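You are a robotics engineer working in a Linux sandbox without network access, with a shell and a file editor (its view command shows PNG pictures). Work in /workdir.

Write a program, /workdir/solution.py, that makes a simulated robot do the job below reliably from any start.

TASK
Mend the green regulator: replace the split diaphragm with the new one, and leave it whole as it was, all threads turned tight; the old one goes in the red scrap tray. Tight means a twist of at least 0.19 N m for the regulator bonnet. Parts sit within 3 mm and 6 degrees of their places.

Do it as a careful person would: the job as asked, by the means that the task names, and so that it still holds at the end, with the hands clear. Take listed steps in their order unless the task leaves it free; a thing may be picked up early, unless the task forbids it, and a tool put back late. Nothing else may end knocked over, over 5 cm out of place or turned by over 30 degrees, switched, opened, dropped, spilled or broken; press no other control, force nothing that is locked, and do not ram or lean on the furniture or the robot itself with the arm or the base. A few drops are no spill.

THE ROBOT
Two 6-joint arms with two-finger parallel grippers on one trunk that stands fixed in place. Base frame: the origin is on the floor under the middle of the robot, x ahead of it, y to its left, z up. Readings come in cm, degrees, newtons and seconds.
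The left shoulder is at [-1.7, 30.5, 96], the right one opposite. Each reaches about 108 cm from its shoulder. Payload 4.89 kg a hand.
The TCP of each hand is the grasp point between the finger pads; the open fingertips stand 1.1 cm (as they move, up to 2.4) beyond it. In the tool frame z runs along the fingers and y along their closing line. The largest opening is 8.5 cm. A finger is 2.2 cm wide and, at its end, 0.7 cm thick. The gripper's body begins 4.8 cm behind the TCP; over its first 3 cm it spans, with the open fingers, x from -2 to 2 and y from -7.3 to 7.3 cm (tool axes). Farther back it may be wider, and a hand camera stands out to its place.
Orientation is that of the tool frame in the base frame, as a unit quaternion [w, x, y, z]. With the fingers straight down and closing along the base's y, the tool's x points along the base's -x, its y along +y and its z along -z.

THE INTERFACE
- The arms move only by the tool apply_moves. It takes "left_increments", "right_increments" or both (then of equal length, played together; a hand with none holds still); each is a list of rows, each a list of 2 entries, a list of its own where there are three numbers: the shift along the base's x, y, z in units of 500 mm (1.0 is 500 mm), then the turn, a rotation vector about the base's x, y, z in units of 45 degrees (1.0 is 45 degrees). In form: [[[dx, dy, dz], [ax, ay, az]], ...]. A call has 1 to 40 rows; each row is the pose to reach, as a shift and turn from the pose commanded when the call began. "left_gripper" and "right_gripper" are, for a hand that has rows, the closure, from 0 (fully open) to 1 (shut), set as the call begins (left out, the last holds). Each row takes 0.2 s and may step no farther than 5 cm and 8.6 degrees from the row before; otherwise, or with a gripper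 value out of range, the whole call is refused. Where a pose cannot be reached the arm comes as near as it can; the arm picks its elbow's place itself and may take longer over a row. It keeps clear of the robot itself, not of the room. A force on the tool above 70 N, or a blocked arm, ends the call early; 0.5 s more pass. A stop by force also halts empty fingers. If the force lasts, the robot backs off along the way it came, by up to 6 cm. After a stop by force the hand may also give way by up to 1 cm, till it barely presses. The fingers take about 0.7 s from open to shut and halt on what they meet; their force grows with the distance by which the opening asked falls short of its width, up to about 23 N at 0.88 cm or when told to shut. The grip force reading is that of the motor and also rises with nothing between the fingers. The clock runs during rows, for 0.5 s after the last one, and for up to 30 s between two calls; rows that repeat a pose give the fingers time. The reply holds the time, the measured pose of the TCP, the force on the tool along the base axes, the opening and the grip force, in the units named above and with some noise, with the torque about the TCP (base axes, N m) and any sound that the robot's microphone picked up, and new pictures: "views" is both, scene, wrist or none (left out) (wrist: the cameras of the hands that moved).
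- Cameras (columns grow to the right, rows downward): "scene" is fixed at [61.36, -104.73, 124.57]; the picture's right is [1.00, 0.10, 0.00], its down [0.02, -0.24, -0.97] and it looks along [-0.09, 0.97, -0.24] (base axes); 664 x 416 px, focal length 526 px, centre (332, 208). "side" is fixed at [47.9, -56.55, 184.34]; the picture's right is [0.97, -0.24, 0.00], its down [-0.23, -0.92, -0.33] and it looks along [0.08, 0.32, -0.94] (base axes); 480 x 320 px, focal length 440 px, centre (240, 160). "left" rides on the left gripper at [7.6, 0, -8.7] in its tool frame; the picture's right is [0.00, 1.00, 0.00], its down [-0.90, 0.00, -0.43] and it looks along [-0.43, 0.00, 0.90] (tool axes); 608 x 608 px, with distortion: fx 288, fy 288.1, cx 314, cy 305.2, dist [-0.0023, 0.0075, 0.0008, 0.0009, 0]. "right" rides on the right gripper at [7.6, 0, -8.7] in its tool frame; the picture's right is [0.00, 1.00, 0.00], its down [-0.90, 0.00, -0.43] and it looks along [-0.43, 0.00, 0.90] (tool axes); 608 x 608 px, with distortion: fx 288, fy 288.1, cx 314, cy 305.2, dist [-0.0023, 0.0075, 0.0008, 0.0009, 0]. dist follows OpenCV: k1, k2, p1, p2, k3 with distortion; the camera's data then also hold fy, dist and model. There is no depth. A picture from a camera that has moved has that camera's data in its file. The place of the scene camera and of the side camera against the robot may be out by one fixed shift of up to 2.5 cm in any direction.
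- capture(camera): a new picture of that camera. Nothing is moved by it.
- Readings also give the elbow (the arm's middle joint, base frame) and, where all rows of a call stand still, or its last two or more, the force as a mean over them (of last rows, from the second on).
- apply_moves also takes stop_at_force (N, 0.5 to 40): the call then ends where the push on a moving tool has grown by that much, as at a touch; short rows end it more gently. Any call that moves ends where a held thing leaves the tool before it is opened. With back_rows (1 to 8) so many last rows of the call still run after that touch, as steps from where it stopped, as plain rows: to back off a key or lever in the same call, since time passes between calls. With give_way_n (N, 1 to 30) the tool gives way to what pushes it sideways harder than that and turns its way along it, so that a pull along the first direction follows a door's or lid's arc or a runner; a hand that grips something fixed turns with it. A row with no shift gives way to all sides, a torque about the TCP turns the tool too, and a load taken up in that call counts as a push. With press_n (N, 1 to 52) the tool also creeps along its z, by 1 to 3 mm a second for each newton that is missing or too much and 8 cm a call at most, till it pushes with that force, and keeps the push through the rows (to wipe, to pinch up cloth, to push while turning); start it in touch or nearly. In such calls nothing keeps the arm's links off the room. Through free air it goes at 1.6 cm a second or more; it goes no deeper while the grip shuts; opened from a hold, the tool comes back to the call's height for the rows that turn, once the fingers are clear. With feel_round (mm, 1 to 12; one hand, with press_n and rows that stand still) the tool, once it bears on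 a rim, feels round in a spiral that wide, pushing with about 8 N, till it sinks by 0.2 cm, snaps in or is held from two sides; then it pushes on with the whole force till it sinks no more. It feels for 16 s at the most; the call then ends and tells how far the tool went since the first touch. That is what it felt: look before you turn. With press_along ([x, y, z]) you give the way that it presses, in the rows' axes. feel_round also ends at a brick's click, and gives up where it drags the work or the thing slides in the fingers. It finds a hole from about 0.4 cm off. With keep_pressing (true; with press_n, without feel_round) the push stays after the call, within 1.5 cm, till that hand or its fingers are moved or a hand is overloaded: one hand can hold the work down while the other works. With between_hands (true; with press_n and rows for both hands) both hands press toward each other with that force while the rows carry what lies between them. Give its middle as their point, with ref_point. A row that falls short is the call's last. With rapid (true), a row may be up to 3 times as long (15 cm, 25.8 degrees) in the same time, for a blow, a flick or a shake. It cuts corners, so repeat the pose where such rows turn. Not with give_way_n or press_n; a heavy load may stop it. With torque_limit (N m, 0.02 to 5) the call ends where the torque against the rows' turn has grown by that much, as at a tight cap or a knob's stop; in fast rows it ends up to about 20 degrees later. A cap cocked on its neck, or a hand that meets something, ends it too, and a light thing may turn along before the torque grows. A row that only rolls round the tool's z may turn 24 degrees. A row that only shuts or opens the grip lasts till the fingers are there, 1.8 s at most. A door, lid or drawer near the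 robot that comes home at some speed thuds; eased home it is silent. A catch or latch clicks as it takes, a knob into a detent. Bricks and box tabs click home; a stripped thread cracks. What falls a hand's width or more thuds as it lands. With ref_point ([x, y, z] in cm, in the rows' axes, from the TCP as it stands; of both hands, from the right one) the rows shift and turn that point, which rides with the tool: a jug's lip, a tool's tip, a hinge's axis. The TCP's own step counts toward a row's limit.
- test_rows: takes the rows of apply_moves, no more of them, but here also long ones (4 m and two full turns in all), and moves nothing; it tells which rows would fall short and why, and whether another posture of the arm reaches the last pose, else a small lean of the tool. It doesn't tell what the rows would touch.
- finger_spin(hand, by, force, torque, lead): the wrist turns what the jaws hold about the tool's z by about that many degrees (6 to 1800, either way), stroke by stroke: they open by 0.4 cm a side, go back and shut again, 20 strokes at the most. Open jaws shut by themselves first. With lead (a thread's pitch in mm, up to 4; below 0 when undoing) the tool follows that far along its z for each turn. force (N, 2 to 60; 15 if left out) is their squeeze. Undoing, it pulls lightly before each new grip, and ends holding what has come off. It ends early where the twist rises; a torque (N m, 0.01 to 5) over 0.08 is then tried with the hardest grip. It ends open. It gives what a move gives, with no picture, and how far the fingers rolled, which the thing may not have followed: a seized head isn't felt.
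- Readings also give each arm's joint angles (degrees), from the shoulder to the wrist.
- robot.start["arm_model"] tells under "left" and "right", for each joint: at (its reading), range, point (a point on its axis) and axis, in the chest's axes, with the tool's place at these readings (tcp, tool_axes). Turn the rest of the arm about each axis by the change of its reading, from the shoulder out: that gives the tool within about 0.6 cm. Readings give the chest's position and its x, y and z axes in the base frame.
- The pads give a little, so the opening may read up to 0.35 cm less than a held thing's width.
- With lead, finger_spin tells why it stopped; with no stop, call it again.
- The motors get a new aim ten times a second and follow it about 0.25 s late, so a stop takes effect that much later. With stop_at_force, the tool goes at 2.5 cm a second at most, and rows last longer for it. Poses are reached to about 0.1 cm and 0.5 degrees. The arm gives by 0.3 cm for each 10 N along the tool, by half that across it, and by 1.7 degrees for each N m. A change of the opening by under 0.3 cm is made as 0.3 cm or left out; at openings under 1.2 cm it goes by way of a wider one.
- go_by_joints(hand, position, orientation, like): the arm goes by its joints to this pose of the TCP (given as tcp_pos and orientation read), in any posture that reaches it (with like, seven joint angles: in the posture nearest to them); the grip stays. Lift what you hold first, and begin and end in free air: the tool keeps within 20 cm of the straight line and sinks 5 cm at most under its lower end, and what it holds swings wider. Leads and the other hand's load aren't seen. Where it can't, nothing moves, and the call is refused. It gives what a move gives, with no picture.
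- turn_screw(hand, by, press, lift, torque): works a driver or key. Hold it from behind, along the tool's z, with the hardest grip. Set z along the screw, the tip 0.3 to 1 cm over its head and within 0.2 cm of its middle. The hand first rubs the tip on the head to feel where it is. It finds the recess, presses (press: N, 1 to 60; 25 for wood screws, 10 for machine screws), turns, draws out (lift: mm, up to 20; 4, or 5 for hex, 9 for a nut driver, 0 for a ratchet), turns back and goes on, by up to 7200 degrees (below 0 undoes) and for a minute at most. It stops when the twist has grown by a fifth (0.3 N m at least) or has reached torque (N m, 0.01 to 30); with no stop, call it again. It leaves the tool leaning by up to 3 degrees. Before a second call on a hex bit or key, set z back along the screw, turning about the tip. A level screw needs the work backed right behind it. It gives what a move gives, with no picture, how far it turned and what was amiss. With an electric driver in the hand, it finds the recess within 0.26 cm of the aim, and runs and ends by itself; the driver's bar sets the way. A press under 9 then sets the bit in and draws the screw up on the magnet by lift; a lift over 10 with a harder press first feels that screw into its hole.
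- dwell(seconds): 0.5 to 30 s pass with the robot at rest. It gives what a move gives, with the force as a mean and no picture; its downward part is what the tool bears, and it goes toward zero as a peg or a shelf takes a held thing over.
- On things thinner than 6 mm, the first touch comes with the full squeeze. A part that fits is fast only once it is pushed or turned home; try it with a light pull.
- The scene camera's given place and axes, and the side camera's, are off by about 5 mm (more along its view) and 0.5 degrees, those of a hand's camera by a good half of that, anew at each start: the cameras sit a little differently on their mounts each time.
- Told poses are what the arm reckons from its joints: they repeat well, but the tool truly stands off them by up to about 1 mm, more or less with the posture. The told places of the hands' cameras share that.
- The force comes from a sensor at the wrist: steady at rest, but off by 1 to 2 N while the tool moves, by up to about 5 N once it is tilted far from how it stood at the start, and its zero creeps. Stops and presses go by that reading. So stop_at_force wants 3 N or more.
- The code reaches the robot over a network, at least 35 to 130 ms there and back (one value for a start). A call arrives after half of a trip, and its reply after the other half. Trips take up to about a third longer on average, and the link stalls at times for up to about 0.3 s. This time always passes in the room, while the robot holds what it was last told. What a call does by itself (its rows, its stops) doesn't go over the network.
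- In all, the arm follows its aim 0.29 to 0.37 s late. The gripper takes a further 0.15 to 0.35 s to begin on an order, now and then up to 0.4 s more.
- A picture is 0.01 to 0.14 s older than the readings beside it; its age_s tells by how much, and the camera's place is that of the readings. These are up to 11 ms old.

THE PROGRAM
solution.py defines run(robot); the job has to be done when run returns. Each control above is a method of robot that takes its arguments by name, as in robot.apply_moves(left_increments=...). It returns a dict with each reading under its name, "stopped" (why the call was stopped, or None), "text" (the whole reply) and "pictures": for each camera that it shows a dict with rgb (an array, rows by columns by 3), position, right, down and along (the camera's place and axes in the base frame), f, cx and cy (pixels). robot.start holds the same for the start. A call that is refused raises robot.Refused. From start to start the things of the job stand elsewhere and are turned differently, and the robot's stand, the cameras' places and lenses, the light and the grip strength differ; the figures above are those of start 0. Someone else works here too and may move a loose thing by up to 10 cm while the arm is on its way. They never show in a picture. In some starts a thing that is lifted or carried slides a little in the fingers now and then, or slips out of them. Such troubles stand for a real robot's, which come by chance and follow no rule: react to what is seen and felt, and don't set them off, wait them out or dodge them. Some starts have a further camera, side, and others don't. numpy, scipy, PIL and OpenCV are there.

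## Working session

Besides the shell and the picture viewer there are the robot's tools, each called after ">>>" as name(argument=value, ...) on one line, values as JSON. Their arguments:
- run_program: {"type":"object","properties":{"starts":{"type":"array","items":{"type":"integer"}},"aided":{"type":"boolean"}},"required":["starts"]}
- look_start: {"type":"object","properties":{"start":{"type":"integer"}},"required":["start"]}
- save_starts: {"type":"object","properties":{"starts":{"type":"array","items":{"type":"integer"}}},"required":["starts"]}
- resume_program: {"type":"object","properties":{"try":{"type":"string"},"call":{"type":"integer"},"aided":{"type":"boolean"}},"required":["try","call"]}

Start 0 reads:
t: 0.0
left_tcp_pos: [38.58, 4.12, 119.64]
left_orientation: [0.0, 0.001, 1.0, 0.0]
left_force: [0.0, 0.0, 0.0]
left_ft_torque: [0.0, 0.0, 0.0]
left_width: 8.53
left_grasp_force: 0.0
left_joint angles: [33.7, -1.0, 0.0, 83.2, 82.2, 90.0, 33.7]
left_elbow: [5.0, 41.8, 138.5]
right_tcp_pos: [42.31, -36.76, 127.28]
right_orientation: [0.0, 0.0, 1.0, 0.0]
right_force: [0.0, 0.0, 0.0]
right_ft_torque: [0.0, 0.0, 0.0]
right_width: 8.53
right_grasp_force: 0.0
right_joint angles: [-13.2, -16.6, 0.0, 84.5, 67.9, 90.0, -13.2]
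right_elbow: [-5.72, -38.5, 136.69]
chest position: [-0.03, 0.0, 95.99]
chest axes: [[1.0, -0.0002, 0.0], [0.0002, 1.0, 0.0], [0.0, 0.0, 1.0]]
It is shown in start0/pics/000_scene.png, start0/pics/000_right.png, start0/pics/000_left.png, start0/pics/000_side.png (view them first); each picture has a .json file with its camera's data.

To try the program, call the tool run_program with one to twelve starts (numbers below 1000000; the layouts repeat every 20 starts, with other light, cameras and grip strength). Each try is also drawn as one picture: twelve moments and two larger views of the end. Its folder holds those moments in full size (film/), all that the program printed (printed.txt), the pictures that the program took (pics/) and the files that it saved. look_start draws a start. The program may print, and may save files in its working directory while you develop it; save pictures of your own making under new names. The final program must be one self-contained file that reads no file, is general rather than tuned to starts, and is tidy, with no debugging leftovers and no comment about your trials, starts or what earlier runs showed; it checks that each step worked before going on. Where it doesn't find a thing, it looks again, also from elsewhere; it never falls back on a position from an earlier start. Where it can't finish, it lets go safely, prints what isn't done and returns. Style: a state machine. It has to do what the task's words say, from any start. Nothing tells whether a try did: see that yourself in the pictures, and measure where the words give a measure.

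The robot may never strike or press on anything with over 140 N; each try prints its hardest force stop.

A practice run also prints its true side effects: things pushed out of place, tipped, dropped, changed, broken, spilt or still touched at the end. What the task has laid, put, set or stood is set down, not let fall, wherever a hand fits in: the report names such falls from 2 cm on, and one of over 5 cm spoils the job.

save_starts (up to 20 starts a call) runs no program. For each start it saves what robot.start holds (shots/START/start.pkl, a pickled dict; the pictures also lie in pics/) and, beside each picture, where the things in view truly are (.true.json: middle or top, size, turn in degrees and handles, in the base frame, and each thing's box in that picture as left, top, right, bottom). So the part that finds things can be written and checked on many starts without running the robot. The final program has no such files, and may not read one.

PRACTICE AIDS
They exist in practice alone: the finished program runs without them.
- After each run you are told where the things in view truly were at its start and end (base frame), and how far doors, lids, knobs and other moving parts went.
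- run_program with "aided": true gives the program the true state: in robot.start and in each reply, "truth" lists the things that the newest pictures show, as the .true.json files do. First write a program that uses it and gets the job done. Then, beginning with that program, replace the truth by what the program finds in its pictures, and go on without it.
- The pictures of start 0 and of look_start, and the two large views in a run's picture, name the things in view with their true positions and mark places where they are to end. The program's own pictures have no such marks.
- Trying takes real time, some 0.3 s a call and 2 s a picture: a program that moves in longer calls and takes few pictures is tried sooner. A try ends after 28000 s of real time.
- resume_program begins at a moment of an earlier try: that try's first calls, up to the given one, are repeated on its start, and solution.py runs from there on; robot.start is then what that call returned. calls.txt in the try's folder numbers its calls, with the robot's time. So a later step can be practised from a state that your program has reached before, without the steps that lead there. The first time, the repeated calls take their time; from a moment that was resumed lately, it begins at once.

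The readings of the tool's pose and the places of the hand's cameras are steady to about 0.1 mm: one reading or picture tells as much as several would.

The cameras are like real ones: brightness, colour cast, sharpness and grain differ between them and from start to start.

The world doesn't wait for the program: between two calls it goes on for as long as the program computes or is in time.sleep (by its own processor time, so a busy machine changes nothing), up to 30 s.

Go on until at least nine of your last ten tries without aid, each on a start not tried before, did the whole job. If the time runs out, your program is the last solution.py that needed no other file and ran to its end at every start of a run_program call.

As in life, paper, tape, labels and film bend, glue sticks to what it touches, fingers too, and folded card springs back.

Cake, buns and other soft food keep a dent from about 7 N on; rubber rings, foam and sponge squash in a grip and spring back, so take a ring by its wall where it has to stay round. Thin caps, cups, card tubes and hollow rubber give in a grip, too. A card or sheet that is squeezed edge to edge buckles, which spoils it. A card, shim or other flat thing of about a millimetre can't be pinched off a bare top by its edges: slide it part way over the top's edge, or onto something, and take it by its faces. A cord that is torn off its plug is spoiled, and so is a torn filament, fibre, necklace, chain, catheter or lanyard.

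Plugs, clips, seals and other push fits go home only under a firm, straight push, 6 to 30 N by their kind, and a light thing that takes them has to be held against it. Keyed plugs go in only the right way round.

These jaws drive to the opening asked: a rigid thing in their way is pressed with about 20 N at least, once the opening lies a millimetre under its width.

```bash
cd /workdir; ls -laR . | head -60; for f in start0/pics/*.json; do echo $f; cat $f; echo; done; nproc; free -g
```

```text
.:
total 16
drwxr-xr-x  4 agent agent 4096 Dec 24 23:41 .
drwxr-xr-x 22 root  root  4096 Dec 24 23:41 ..
drwxr-xr-x  2 agent agent 4096 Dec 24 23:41 pics
drwxr-xr-x  3 agent agent 4096 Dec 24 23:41 start0

./pics:
total 8
drwxr-xr-x 2 agent agent 4096 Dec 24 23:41 .
drwxr-xr-x 4 agent agent 4096 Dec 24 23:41 ..

./start0:
total 12
drwxr-xr-x 3 agent agent 4096 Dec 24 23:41 .
drwxr-xr-x 4 agent agent 4096 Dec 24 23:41 ..
drwxr-xr-x 2 agent agent 4096 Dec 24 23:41 pics

./start0/pics:
total 1520
drwxr-xr-x 2 agent agent   4096 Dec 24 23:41 .
drwxr-xr-x 3 agent agent   4096 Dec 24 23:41 ..
-rw-r--r-- 1 agent agent    271 Jan  1  1970 000_left.json
-rw-r--r-- 1 agent agent 420500 Jan  1  1970 000_left.png
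-rw-r--r-- 1 agent agent    269 Jan  1  1970 000_right.json
-rw-r--r-- 1 agent agent 459549 Jan  1  1970 000_right.png
-rw-r--r-- 1 agent agent    197 Jan  1  1970 000_scene.json
-rw-r--r-- 1 agent agent 399959 Jan  1  1970 000_scene.png
-rw-r--r-- 1 agent agent    196 Jan  1  1970 000_side.json
-rw-r--r-- 1 agent agent 245381 Jan  1  1970 000_side.png
start0/pics/000_left.json
{"position": [30.93, 4.14, 128.38], "right": [0.0014, 1.0, -0.001], "down": [0.9029, -0.0007, 0.4297], "along": [0.4297, -0.0015, -0.9029], "f": 288.0, "cx": 314.0, "cy": 305.2, "fy": 288.1, "dist": [-0.0023, 0.0075, 0.0008, 0.0009, 0], "model": "radial", "age_s": 0.095}
start0/pics/000_right.json
{"position": [34.65, -36.75, 135.9], "right": [0.0012, 1.0, -0.0], "down": [0.9031, -0.001, 0.4293], "along": [0.4293, -0.0005, -0.9032], "f": 288.0, "cx": 314.0, "cy": 305.2, "fy": 288.1, "dist": [-0.0023, 0.0075, 0.0008, 0.0009, 0], "model": "radial", "age_s": 0.117}
start0/pics/000_scene.json
{"position": [61.36, -104.73, 124.57], "right": [0.9953, 0.0966, 0.0], "down": [0.0231, -0.2376, -0.9711], "along": [-0.0938, 0.9666, -0.2387], "f": 526.0, "cx": 332.0, "cy": 208.0, "age_s": 0.108}
start0/pics/000_side.json
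{"position": [47.9, -56.55, 184.34], "right": [0.9703, -0.2418, 0.0], "down": [-0.2282, -0.9159, -0.3301], "along": [0.0798, 0.3203, -0.9439], "f": 439.6, "cx": 240.0, "cy": 160.0, "age_s": 0.096}
2
               total        used        free      shared  buff/cache   available
Mem:               3           0           3           0           0           3
Swap:              0           0           0
```

View /workdir/start0/pics/000_scene.png

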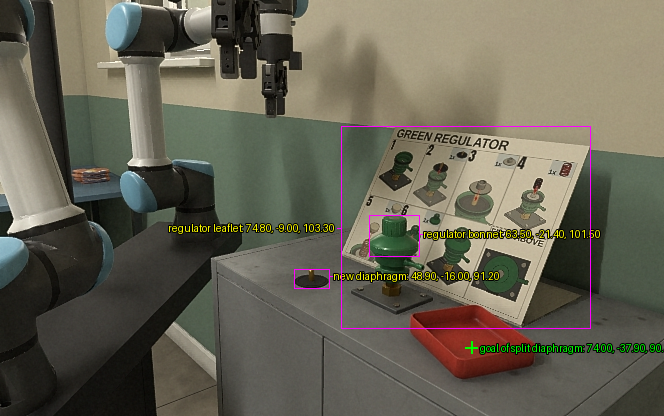

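View /workdir/start0/pics/000_right.png

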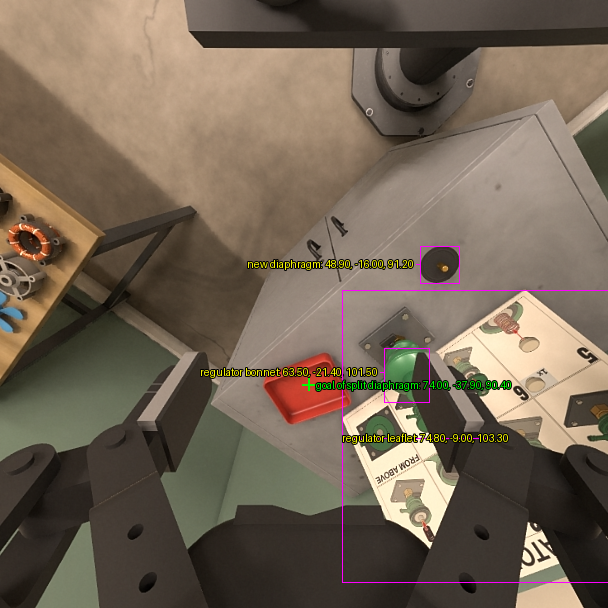

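View /workdir/start0/pics/000_left.png

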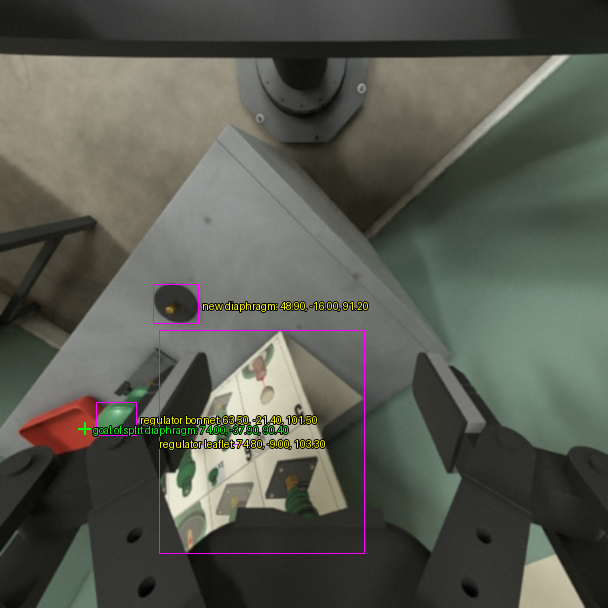

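View /workdir/start0/pics/000_side.png

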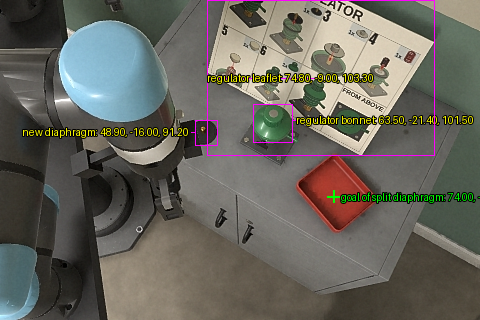

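>>> save_starts(starts=[0,1,2,3,4,5,6,7,8,9,10,11,12,13,14,15,16,17,18,19])

```text
shots/0: start.pkl, pics/000_scene.true.json, pics/000_right.true.json, pics/000_left.true.json, pics/000_side.true.json
shots/1: start.pkl, pics/000_scene.true.json, pics/000_right.true.json, pics/000_left.true.json, pics/000_side.true.json
shots/2: start.pkl, pics/000_scene.true.json, pics/000_right.true.json, pics/000_left.true.json, pics/000_side.true.json
shots/3: start.pkl, pics/000_scene.true.json, pics/000_right.true.json, pics/000_left.true.json, pics/000_side.true.json
shots/4: start.pkl, pics/000_scene.true.json, pics/000_right.true.json, pics/000_left.true.json, pics/000_side.true.json
shots/5: start.pkl, pics/000_scene.true.json, pics/000_right.true.json, pics/000_left.true.json, pics/000_side.true.json
shots/6: start.pkl, pics/000_scene.true.json, pics/000_right.true.json, pics/000_left.true.json, pics/000_side.true.json
shots/7: start.pkl, pics/000_scene.true.json, pics/000_right.true.json, pics/000_left.true.json, pics/000_side.true.json
shots/8: start.pkl, pics/000_scene.true.json, pics/000_right.true.json, pics/000_left.true.json, pics/000_side.true.json
shots/9: start.pkl, pics/000_scene.true.json, pics/000_right.true.json, pics/000_left.true.json, pics/000_side.true.json
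shots/10: start.pkl, pics/000_scene.true.json, pics/000_right.true.json, pics/000_left.true.json, pics/000_side.true.json
shots/11: start.pkl, pics/000_scene.true.json, pics/000_right.true.json, pics/000_left.true.json, pics/000_side.true.json
shots/12: start.pkl, pics/000_scene.true.json, pics/000_right.true.json, pics/000_left.true.json, pics/000_side.true.json
shots/13: start.pkl, pics/000_scene.true.json, pics/000_right.true.json, pics/000_left.true.json, pics/000_side.true.json
shots/14: start.pkl, pics/000_scene.true.json, pics/000_right.true.json, pics/000_left.true.json, pics/000_side.true.json
shots/15: start.pkl, pics/000_scene.true.json, pics/000_right.true.json, pics/000_left.true.json, pics/000_side.true.json
shots/16: start.pkl, pics/000_scene.true.json, pics/000_right.true.json, pics/000_left.true.json, pics/000_side.true.json
shots/17: start.pkl, pics/000_scene.true.json, pics/000_right.true.json, pics/000_left.true.json, pics/000_side.true.json
shots/18: start.pkl, pics/000_scene.true.json, pics/000_right.true.json, pics/000_left.true.json, pics/000_side.true.json
shots/19: start.pkl, pics/000_scene.true.json, pics/000_right.true.json, pics/000_left.true.json, pics/000_side.true.json
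```

```bash
cd /workdir; ls shots/0 shots/0/pics; cat shots/0/pics/000_scene.true.json; echo; python3 -c "
import pickle
s=pickle.load(open('shots/0/start.pkl','rb'))
for k,v in s.items():
    if k=='pictures':
        for c,p in v.items(): print(c,{a:(b if a!='rgb' else b.shape) for a,b in p.items()})
    else: print(k,v)
"; python3 -V; python3 -c "import cv2,scipy,numpy;print(cv2.__version__,scipy.__version__,numpy.__version__)"; pip list 2>/dev/null
```

```text
shots/0:
pics
start.pkl

shots/0/pics:
000_left.json
000_left.png
000_left.true.json
000_right.json
000_right.png
000_right.true.json
000_scene.json
000_scene.png
000_scene.true.json
000_side.json
000_side.png
000_side.true.json
{"time_s": 0.0, "things": [{"name": "new diaphragm", "centre": [48.9, -16.0, 91.2], "size": [6.3, 6.1, 2.4], "yaw": -149.0, "tilt": 0, "foot_top_z": [90.0, 92.4], "box": [294, 269, 329, 288]}, {"name": "regulator bonnet", "centre": [63.5, -21.4, 101.5], "size": [8.3, 8.3, 5.2], "yaw": -45.0, "tilt": 0, "foot_top_z": [98.9, 104.1], "box": [369, 215, 419, 256]}, {"name": "red scrap tray", "top": [74.0, -37.9, 90.4], "size": [13.0, 11.0], "yaw": -66.0}, {"name": "regulator leaflet", "centre": [74.8, -9.0, 103.3], "size": [42.0, 19.3, 26.5], "yaw": -45.0, "tilt": 0, "foot_top_z": [90.0, 116.5], "box": [341, 126, 590, 328]}]}
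stopped None
text t: 0.0
left_tcp_pos: [38.58, 4.12, 119.64]
left_orientation: [0.0, 0.001, 1.0, 0.0]
left_force: [0.0, 0.0, 0.0]
left_ft_torque: [0.0, 0.0, 0.0]
left_width: 8.53
left_grasp_force: 0.0
left_joint angles: [33.7, -1.0, 0.0, 83.2, 82.2, 90.0, 33.7]
left_elbow: [5.0, 41.8, 138.5]
right_tcp_pos: [42.31, -36.76, 127.28]
right_orientation: [0.0, 0.0, 1.0, 0.0]
right_force: [0.0, 0.0, 0.0]
right_ft_torque: [0.0, 0.0, 0.0]
right_width: 8.53
right_grasp_force: 0.0
right_joint angles: [-13.2, -16.6, 0.0, 84.5, 67.9, 90.0, -13.2]
right_elbow: [-5.72, -38.5, 136.69]
chest position: [-0.03, 0.0, 95.99]
chest axes: [[1.0, -0.0002, 0.0], [0.0002, 1.0, 0.0], [0.0, 0.0, 1.0]]
t 0.0
left_tcp_pos [38.58, 4.12, 119.64]
left_orientation [0.0, 0.001, 1.0, 0.0]
left_force [0.0, 0.0, 0.0]
left_ft_torque [0.0, 0.0, 0.0]
left_width 8.53
left_grasp_force 0.0
left_joint angles [33.7, -1.0, 0.0, 83.2, 82.2, 90.0, 33.7]
left_elbow [5.0, 41.8, 138.5]
right_tcp_pos [42.31, -36.76, 127.28]
right_orientation [0.0, 0.0, 1.0, 0.0]
right_force [0.0, 0.0, 0.0]
right_ft_torque [0.0, 0.0, 0.0]
right_width 8.53
right_grasp_force 0.0
right_joint angles [-13.2, -16.6, 0.0, 84.5, 67.9, 90.0, -13.2]
right_elbow [-5.72, -38.5, 136.69]
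chest position [-0.03, 0.0, 95.99]
chest axes [[1.0, -0.0002, 0.0], [0.0002, 1.0, 0.0], [0.0, 0.0, 1.0]]
scene {'position': array([  61.36, -104.73,  124.57]), 'right': array([0.9953, 0.0966, 0.    ]), 'down': array([ 0.0231, -0.2376, -0.9711]), 'along': array([-0.0938,  0.9666, -0.2387]), 'f': 526.0, 'cx': 332.0, 'cy': 208.0, 'age_s': 0.108, 'rgb': (416, 664, 3)}
right {'position': array([ 34.65, -36.75, 135.9 ]), 'right': array([ 0.0012,  1.    , -0.    ]), 'down': array([ 0.9031, -0.001 ,  0.4293]), 'along': array([ 4.293e-01, -5.000e-04, -9.032e-01]), 'f': 288.0, 'cx': 314.0, 'cy': 305.2, 'fy': 288.1, 'dist': array([-0.0023,  0.0075,  0.0008,  0.0009,  0.    ]), 'model': 'radial', 'age_s': 0.117, 'rgb': (608, 608, 3)}
left {'position': array([ 30.93,   4.14, 128.38]), 'right': array([ 0.0014,  1.    , -0.001 ]), 'down': array([ 9.029e-01, -7.000e-04,  4.297e-01]), 'along': array([ 0.4297, -0.0015, -0.9029]), 'f': 288.0, 'cx': 314.0, 'cy': 305.2, 'fy': 288.1, 'dist': array([-0.0023,  0.0075,  0.0008,  0.0009,  0.    ]), 'model': 'radial', 'age_s': 0.095, 'rgb': (608, 608, 3)}
side {'position': array([ 47.9 , -56.55, 184.34]), 'right': array([ 0.9703, -0.2418,  0.    ]), 'down': array([-0.2282, -0.9159, -0.3301]), 'along': array([ 0.0798,  0.3203, -0.9439]), 'f': 439.6, 'cx': 240.0, 'cy': 160.0, 'age_s': 0.096, 'rgb': (320, 480, 3)}
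arm_model {'left': {'at': [33.72, -1.01, 0.0, 83.18, 82.21, 89.97, 33.68], 'range': [[-170.0, 170.0], [-95.0, 112.0], [0.0, 0.0], [2.0, 164.0], [-66.0, 273.0], [-170.0, 170.0], [-175.0, 175.0]], 'point': [[6.0, 42.0, 0.0], [-1.66, 30.52, 0.0], [-1.66, 30.52, 0.0], [4.99, 41.83, 42.49], [37.29, 20.27, 47.84], [30.24, 9.71, 47.84], [38.56, 4.15, 37.84]], 'axis': [[0.0, 0.0, -1.0], [0.5552, 0.8317, 0.0], [0.0, 0.0, 0.0], [0.5552, 0.8317, 0.0], [-0.5552, -0.8317, 0.0], [0.8317, -0.5552, 0.0007], [-0.0004, 0.0008, 1.0]], 'slides': [False, False, False, False, False, False, False], 'tcp': [38.56, 4.14, 23.64], 'tool_axes': [[-1.0, 0.0008, -0.0004], [0.0008, 1.0, -0.0008], [0.0004, -0.0008, -1.0]]}, 'right': {'at': [-13.19, -16.59, 0.0, 84.49, 67.88, 90.01, -13.16], 'range': [[-170.0, 170.0], [-95.0, 112.0], [0.0, 0.0], [2.0, 164.0], [-66.0, 273.0], [-170.0, 170.0], [-175.0, 175.0]], 'point': [[6.0, -42.0, 0.0], [9.15, -28.56, 0.0], [9.15, -28.56, 0.0], [-5.66, -38.55, 40.73], [29.7, -46.83, 55.48], [32.6, -34.47, 55.48], [42.33, -36.75, 45.48]], 'axis': [[0.0, 0.0, 1.0], [0.2281, 0.9736, 0.0], [0.0, 0.0, 0.0], [0.2281, 0.9736, 0.0], [-0.2281, -0.9736, 0.0], [-0.9736, 0.2281, 0.0003], [-0.0003, 0.0, -1.0]], 'slides': [False, False, False, False, False, False, False], 'tcp': [42.33, -36.75, 31.27], 'tool_axes': [[-1.0, 0.0005, 0.0003], [0.0005, 1.0, 0.0], [-0.0003, 0.0, -1.0]]}}
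Python 3.13.15
4.12.0 1.16.1 2.3.5
```

```bash
cd /workdir; mkdir -p dev; cat > dev/mont.py <<'E'
import pickle,numpy as np,cv2
for cam in ['scene','side','right','left']:
    ims=[]
    for i in range(20):
        s=pickle.load(open(f'shots/{i}/start.pkl','rb'))
        p=s['pictures'].get(cam)
        im=p['rgb'][:,:,::-1].copy() if p else np.zeros((320,480,3),np.uint8)
        im=cv2.resize(im,(480,300) if cam in('scene','side') else (380,380),interpolation=cv2.INTER_AREA)
        cv2.putText(im,str(i),(5,25),0,0.8,(0,255,255),2)
        ims.append(im)
    n=4 if cam in('scene','side') else 5
    cv2.imwrite(f'dev/m_{cam}.png',np.vstack([np.hstack(ims[r*n:r*n+n]) for r in range(20//n)]))
E
python3 dev/mont.py; python3 - <<'E'
import json,pickle
for i in range(20):
    s=pickle.load(open(f'/workdir/shots/{i}/start.pkl','rb'))
    t=json.load(open(f'/workdir/shots/{i}/pics/000_scene.true.json'))
    print(i,list(s['pictures']),s['left_tcp_pos'],s['right_tcp_pos'],s['chest position'])
    for o in (t if isinstance(t,list) else t['things']): print('    ',{k:v for k,v in o.items() if k!='box'})
E
```

```text
0 ['scene', 'right', 'left', 'side'] [38.58, 4.12, 119.64] [42.31, -36.76, 127.28] [-0.03, 0.0, 95.99]
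     {'name': 'new diaphragm', 'centre': [48.9, -16.0, 91.2], 'size': [6.3, 6.1, 2.4], 'yaw': -149.0, 'tilt': 0, 'foot_top_z': [90.0, 92.4]}
     {'name': 'regulator bonnet', 'centre': [63.5, -21.4, 101.5], 'size': [8.3, 8.3, 5.2], 'yaw': -45.0, 'tilt': 0, 'foot_top_z': [98.9, 104.1]}
     {'name': 'red scrap tray', 'top': [74.0, -37.9, 90.4], 'size': [13.0, 11.0], 'yaw': -66.0}
     {'name': 'regulator leaflet', 'centre': [74.8, -9.0, 103.3], 'size': [42.0, 19.3, 26.5], 'yaw': -45.0, 'tilt': 0, 'foot_top_z': [90.0, 116.5]}
1 ['scene', 'right', 'left', 'side'] [33.03, 34.07, 131.58] [38.74, 2.57, 123.13] [-0.0, -0.01, 95.99]
     {'name': 'new diaphragm', 'centre': [64.5, 37.9, 91.2], 'size': [6.3, 6.1, 2.4], 'yaw': 24.0, 'tilt': 0, 'foot_top_z': [90.0, 92.4]}
     {'name': 'regulator bonnet', 'centre': [74.1, 31.7, 101.5], 'size': [8.3, 8.3, 5.2], 'yaw': -45.0, 'tilt': 0, 'foot_top_z': [98.9, 104.1]}
     {'name': 'red scrap tray', 'top': [90.8, 13.0, 90.4], 'size': [13.0, 11.0], 'yaw': -30.0}
2 ['scene', 'right', 'left', 'side'] [38.26, 6.56, 126.66] [44.43, -34.25, 124.11] [-0.01, -0.01, 96.01]
     {'name': 'new diaphragm', 'centre': [45.5, -1.9, 91.2], 'size': [6.3, 6.1, 2.4], 'yaw': 158.0, 'tilt': 0, 'foot_top_z': [90.0, 92.4]}
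     {'name': 'regulator bonnet', 'centre': [67.0, -17.8, 101.5], 'size': [8.3, 8.3, 5.2], 'yaw': -45.0, 'tilt': 0, 'foot_top_z': [98.9, 104.1]}
     {'name': 'red scrap tray', 'top': [82.4, -40.6, 90.4], 'size': [13.0, 11.0], 'yaw': -50.0}
3 ['scene', 'right', 'left', 'side'] [38.77, 1.57, 122.72] [34.12, -32.92, 131.35] [-0.01, -0.0, 96.01]
     {'name': 'new diaphragm', 'centre': [56.2, -10.5, 91.2], 'size': [6.3, 6.1, 2.4], 'yaw': -23.0, 'tilt': 0, 'foot_top_z': [90.0, 92.4]}
     {'name': 'regulator bonnet', 'centre': [67.0, -17.8, 101.5], 'size': [8.3, 8.3, 5.2], 'yaw': -45.0, 'tilt': 0, 'foot_top_z': [98.9, 104.1]}
     {'name': 'red scrap tray', 'top': [80.1, -37.0, 90.4], 'size': [13.0, 11.0], 'yaw': -49.0}
4 ['scene', 'right', 'left', 'side'] [38.81, 0.87, 119.6] [45.4, -38.3, 121.87] [0.01, -0.01, 95.99]
     {'name': 'new diaphragm', 'centre': [55.5, -23.3, 91.2], 'size': [6.3, 6.1, 2.4], 'yaw': -40.0, 'tilt': 0, 'foot_top_z': [90.0, 92.4]}
     {'name': 'regulator bonnet', 'centre': [67.0, -24.9, 101.5], 'size': [8.3, 8.3, 5.2], 'yaw': -45.0, 'tilt': 0, 'foot_top_z': [98.9, 104.1]}
     {'name': 'red scrap tray', 'top': [72.9, -39.9, 90.4], 'size': [13.0, 11.0], 'yaw': -50.0}
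     {'name': 'red scrap tray', 'centre': [72.9, -39.9, 91.5], 'size': [14.0, 12.0, 3.0], 'yaw': -50.0, 'tilt': 0, 'foot_top_z': [90.0, 93.0]}
5 ['scene', 'right', 'left', 'side'] [44.79, 33.75, 127.57] [38.77, -1.28, 123.72] [0.0, 0.01, 96.0]
     {'name': 'new diaphragm', 'centre': [79.1, 19.1, 91.2], 'size': [6.3, 6.1, 2.4], 'yaw': -128.0, 'tilt': 0, 'foot_top_z': [90.0, 92.4]}
     {'name': 'regulator bonnet', 'centre': [74.1, 31.7, 101.5], 'size': [8.3, 8.3, 5.2], 'yaw': -45.0, 'tilt': 0, 'foot_top_z': [98.9, 104.1]}
     {'name': 'red scrap tray', 'top': [90.5, 11.6, 90.4], 'size': [13.0, 11.0], 'yaw': -36.0}
6 ['scene', 'right', 'left', 'side'] [38.74, -1.17, 119.57] [34.34, -32.72, 131.5] [-0.01, -0.01, 96.0]
     {'name': 'new diaphragm', 'centre': [50.9, -10.3, 91.2], 'size': [6.3, 6.1, 2.4], 'yaw': -100.0, 'tilt': 0, 'foot_top_z': [90.0, 92.4]}
     {'name': 'regulator bonnet', 'centre': [63.5, -21.4, 101.5], 'size': [8.3, 8.3, 5.2], 'yaw': -45.0, 'tilt': 0, 'foot_top_z': [98.9, 104.1]}
     {'name': 'red scrap tray', 'top': [80.6, -37.0, 90.4], 'size': [13.0, 11.0], 'yaw': -41.0}
     {'name': 'regulator leaflet', 'centre': [70.3, -2.8, 103.3], 'size': [42.0, 19.3, 26.5], 'yaw': -44.0, 'tilt': 0, 'foot_top_z': [90.0, 116.5]}
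7 ['scene', 'right', 'left', 'side'] [38.56, 4.3, 121.84] [50.79, -51.54, 123.17] [-0.01, 0.0, 95.99]
     {'name': 'new diaphragm', 'centre': [55.2, -22.4, 91.2], 'size': [6.3, 6.1, 2.4], 'yaw': 88.0, 'tilt': 0, 'foot_top_z': [90.0, 92.4]}
     {'name': 'regulator bonnet', 'centre': [67.0, -24.9, 101.5], 'size': [8.3, 8.3, 5.2], 'yaw': -45.0, 'tilt': 0, 'foot_top_z': [98.9, 104.1]}
     {'name': 'red scrap tray', 'top': [82.9, -45.5, 90.4], 'size': [13.0, 11.0], 'yaw': -20.0}
8 ['scene', 'right', 'left', 'side'] [37.42, 10.22, 124.35] [33.94, -18.82, 132.17] [-0.0, -0.0, 96.0]
     {'name': 'new diaphragm', 'centre': [45.5, 5.5, 91.2], 'size': [6.3, 6.1, 2.4], 'yaw': 37.0, 'tilt': 0, 'foot_top_z': [90.0, 92.4]}
     {'name': 'regulator bonnet', 'centre': [67.0, -10.8, 101.5], 'size': [8.3, 8.3, 5.2], 'yaw': -45.0, 'tilt': 0, 'foot_top_z': [98.9, 104.1]}
     {'name': 'red scrap tray', 'top': [90.6, -24.7, 90.4], 'size': [13.0, 11.0], 'yaw': -25.0}
9 ['scene', 'right', 'left', 'side'] [38.79, -1.53, 119.62] [39.61, -39.66, 130.16] [0.01, -0.01, 96.01]
     {'name': 'new diaphragm', 'centre': [56.2, -23.9, 91.2], 'size': [6.3, 6.1, 2.4], 'yaw': 179.0, 'tilt': 0, 'foot_top_z': [90.0, 92.4]}
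     {'name': 'regulator bonnet', 'centre': [70.6, -28.4, 101.5], 'size': [8.3, 8.3, 5.2], 'yaw': -45.0, 'tilt': 0, 'foot_top_z': [98.9, 104.1]}
     {'name': 'red scrap tray', 'top': [76.3, -42.4, 90.4], 'size': [13.0, 11.0], 'yaw': -56.0}
10 ['scene', 'right', 'left', 'side'] [37.74, 8.97, 129.89] [36.1, -30.78, 132.21] [0.0, 0.01, 96.0]
     {'name': 'new diaphragm', 'centre': [50.3, 2.3, 91.2], 'size': [6.3, 6.1, 2.4], 'yaw': 167.0, 'tilt': 0, 'foot_top_z': [90.0, 92.4]}
     {'name': 'regulator bonnet', 'centre': [63.5, -14.3, 101.5], 'size': [8.3, 8.3, 5.2], 'yaw': -45.0, 'tilt': 0, 'foot_top_z': [98.9, 104.1]}
     {'name': 'red scrap tray', 'top': [79.1, -33.3, 90.4], 'size': [13.0, 11.0], 'yaw': -38.0}
11 ['scene', 'right', 'left', 'side'] [38.66, 3.4, 126.99] [36.6, -42.47, 129.18] [0.01, 0.0, 96.0]
     {'name': 'new diaphragm', 'centre': [56.3, -26.0, 91.2], 'size': [6.3, 6.1, 2.4], 'yaw': 6.0, 'tilt': 0, 'foot_top_z': [90.0, 92.4]}
     {'name': 'regulator bonnet', 'centre': [67.0, -24.9, 101.5], 'size': [8.3, 8.3, 5.2], 'yaw': -45.0, 'tilt': 0, 'foot_top_z': [98.9, 104.1]}
     {'name': 'red scrap tray', 'top': [81.5, -47.8, 90.4], 'size': [13.0, 11.0], 'yaw': -47.0}
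12 ['scene', 'right', 'left', 'side'] [38.71, 2.23, 123.03] [41.61, -37.54, 125.98] [-0.02, -0.01, 95.99]
     {'name': 'new diaphragm', 'centre': [46.5, -8.7, 91.2], 'size': [6.3, 6.1, 2.4], 'yaw': -74.0, 'tilt': 0, 'foot_top_z': [90.0, 92.4]}
     {'name': 'regulator bonnet', 'centre': [67.0, -17.8, 101.5], 'size': [8.3, 8.3, 5.2], 'yaw': -45.0, 'tilt': 0, 'foot_top_z': [98.9, 104.1]}
     {'name': 'red scrap tray', 'top': [82.4, -34.9, 90.4], 'size': [13.0, 11.0], 'yaw': -42.0}
13 ['scene', 'right', 'left', 'side'] [46.84, 7.38, 119.54] [49.58, -41.96, 125.97] [-0.0, -0.01, 96.0]
     {'name': 'new diaphragm', 'centre': [59.7, -10.4, 91.2], 'size': [6.3, 6.1, 2.4], 'yaw': -126.0, 'tilt': 0, 'foot_top_z': [90.0, 92.4]}
     {'name': 'regulator bonnet', 'centre': [67.0, -17.8, 101.5], 'size': [8.3, 8.3, 5.2], 'yaw': -45.0, 'tilt': 0, 'foot_top_z': [98.9, 104.1]}
     {'name': 'red scrap tray', 'top': [73.1, -32.3, 90.4], 'size': [13.0, 11.0], 'yaw': -47.0}
     {'name': 'regulator leaflet', 'centre': [80.2, -4.6, 103.3], 'size': [42.0, 19.3, 26.5], 'yaw': -45.0, 'tilt': 0, 'foot_top_z': [90.0, 116.5]}
     {'name': 'red scrap tray', 'centre': [73.1, -32.3, 91.5], 'size': [14.0, 12.0, 3.0], 'yaw': -47.0, 'tilt': 0, 'foot_top_z': [90.0, 93.0]}
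14 ['scene', 'right', 'left', 'side'] [38.79, 0.76, 119.56] [36.6, -30.15, 130.06] [0.01, 0.01, 95.99]
     {'name': 'new diaphragm', 'centre': [49.5, -10.9, 91.2], 'size': [6.3, 6.1, 2.4], 'yaw': 68.0, 'tilt': 0, 'foot_top_z': [90.0, 92.4]}
     {'name': 'regulator bonnet', 'centre': [67.0, -24.9, 101.5], 'size': [8.3, 8.3, 5.2], 'yaw': -45.0, 'tilt': 0, 'foot_top_z': [98.9, 104.1]}
     {'name': 'red scrap tray', 'top': [73.9, -40.3, 90.4], 'size': [13.0, 11.0], 'yaw': -54.0}
15 ['scene', 'right', 'left', 'side'] [37.84, 8.64, 129.24] [40.99, -38.25, 122.8] [-0.01, 0.0, 95.99]
     {'name': 'new diaphragm', 'centre': [53.6, -11.4, 91.2], 'size': [6.3, 6.1, 2.4], 'yaw': 133.0, 'tilt': 0, 'foot_top_z': [90.0, 92.4]}
     {'name': 'regulator bonnet', 'centre': [67.0, -17.8, 101.5], 'size': [8.3, 8.3, 5.2], 'yaw': -45.0, 'tilt': 0, 'foot_top_z': [98.9, 104.1]}
     {'name': 'red scrap tray', 'top': [77.1, -29.1, 90.4], 'size': [13.0, 11.0], 'yaw': -50.0}
16 ['scene', 'right', 'left', 'side'] [38.3, 6.4, 123.27] [42.3, -36.78, 124.96] [0.01, -0.02, 96.01]
     {'name': 'new diaphragm', 'centre': [55.5, -7.9, 91.2], 'size': [6.3, 6.1, 2.4], 'yaw': 110.0, 'tilt': 0, 'foot_top_z': [90.0, 92.4]}
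     {'name': 'regulator bonnet', 'centre': [67.0, -17.8, 101.5], 'size': [8.3, 8.3, 5.2], 'yaw': -45.0, 'tilt': 0, 'foot_top_z': [98.9, 104.1]}
     {'name': 'red scrap tray', 'top': [84.3, -36.7, 90.4], 'size': [13.0, 11.0], 'yaw': -19.0}
17 ['scene', 'right', 'left', 'side'] [38.67, 3.19, 126.37] [43.24, -35.64, 128.92] [0.0, -0.0, 96.01]
     {'name': 'new diaphragm', 'centre': [54.0, -5.7, 91.2], 'size': [6.3, 6.1, 2.4], 'yaw': 15.0, 'tilt': 0, 'foot_top_z': [90.0, 92.4]}
     {'name': 'regulator bonnet', 'centre': [63.5, -14.3, 101.5], 'size': [8.3, 8.3, 5.2], 'yaw': -45.0, 'tilt': 0, 'foot_top_z': [98.9, 104.1]}
     {'name': 'red scrap tray', 'top': [73.2, -31.1, 90.4], 'size': [13.0, 11.0], 'yaw': -41.0}
18 ['scene', 'right', 'left', 'side'] [42.64, 36.36, 125.44] [38.56, -4.31, 121.76] [0.0, -0.01, 96.02]
     {'name': 'new diaphragm', 'centre': [68.0, 27.3, 91.2], 'size': [6.3, 6.1, 2.4], 'yaw': -107.0, 'tilt': 0, 'foot_top_z': [90.0, 92.4]}
     {'name': 'regulator bonnet', 'centre': [81.2, 24.6, 101.5], 'size': [8.3, 8.3, 5.2], 'yaw': -45.0, 'tilt': 0, 'foot_top_z': [98.9, 104.1]}
     {'name': 'red scrap tray', 'top': [88.4, 8.9, 90.4], 'size': [13.0, 11.0], 'yaw': -51.0}
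19 ['scene', 'right', 'left', 'side'] [46.64, 8.85, 119.52] [35.67, -31.21, 131.14] [-0.0, -0.01, 96.01]
     {'name': 'new diaphragm', 'centre': [52.5, -6.4, 91.2], 'size': [6.3, 6.1, 2.4], 'yaw': -83.0, 'tilt': 0, 'foot_top_z': [90.0, 92.4]}
     {'name': 'regulator bonnet', 'centre': [67.0, -17.8, 101.5], 'size': [8.3, 8.3, 5.2], 'yaw': -45.0, 'tilt': 0, 'foot_top_z': [98.9, 104.1]}
     {'name': 'red scrap tray', 'top': [81.3, -40.1, 90.4], 'size': [13.0, 11.0], 'yaw': -46.0}
     {'name': 'regulator leaflet', 'centre': [79.4, -7.4, 103.3], 'size': [42.0, 19.3, 26.5], 'yaw': -47.0, 'tilt': 0, 'foot_top_z': [90.0, 116.5]}
```

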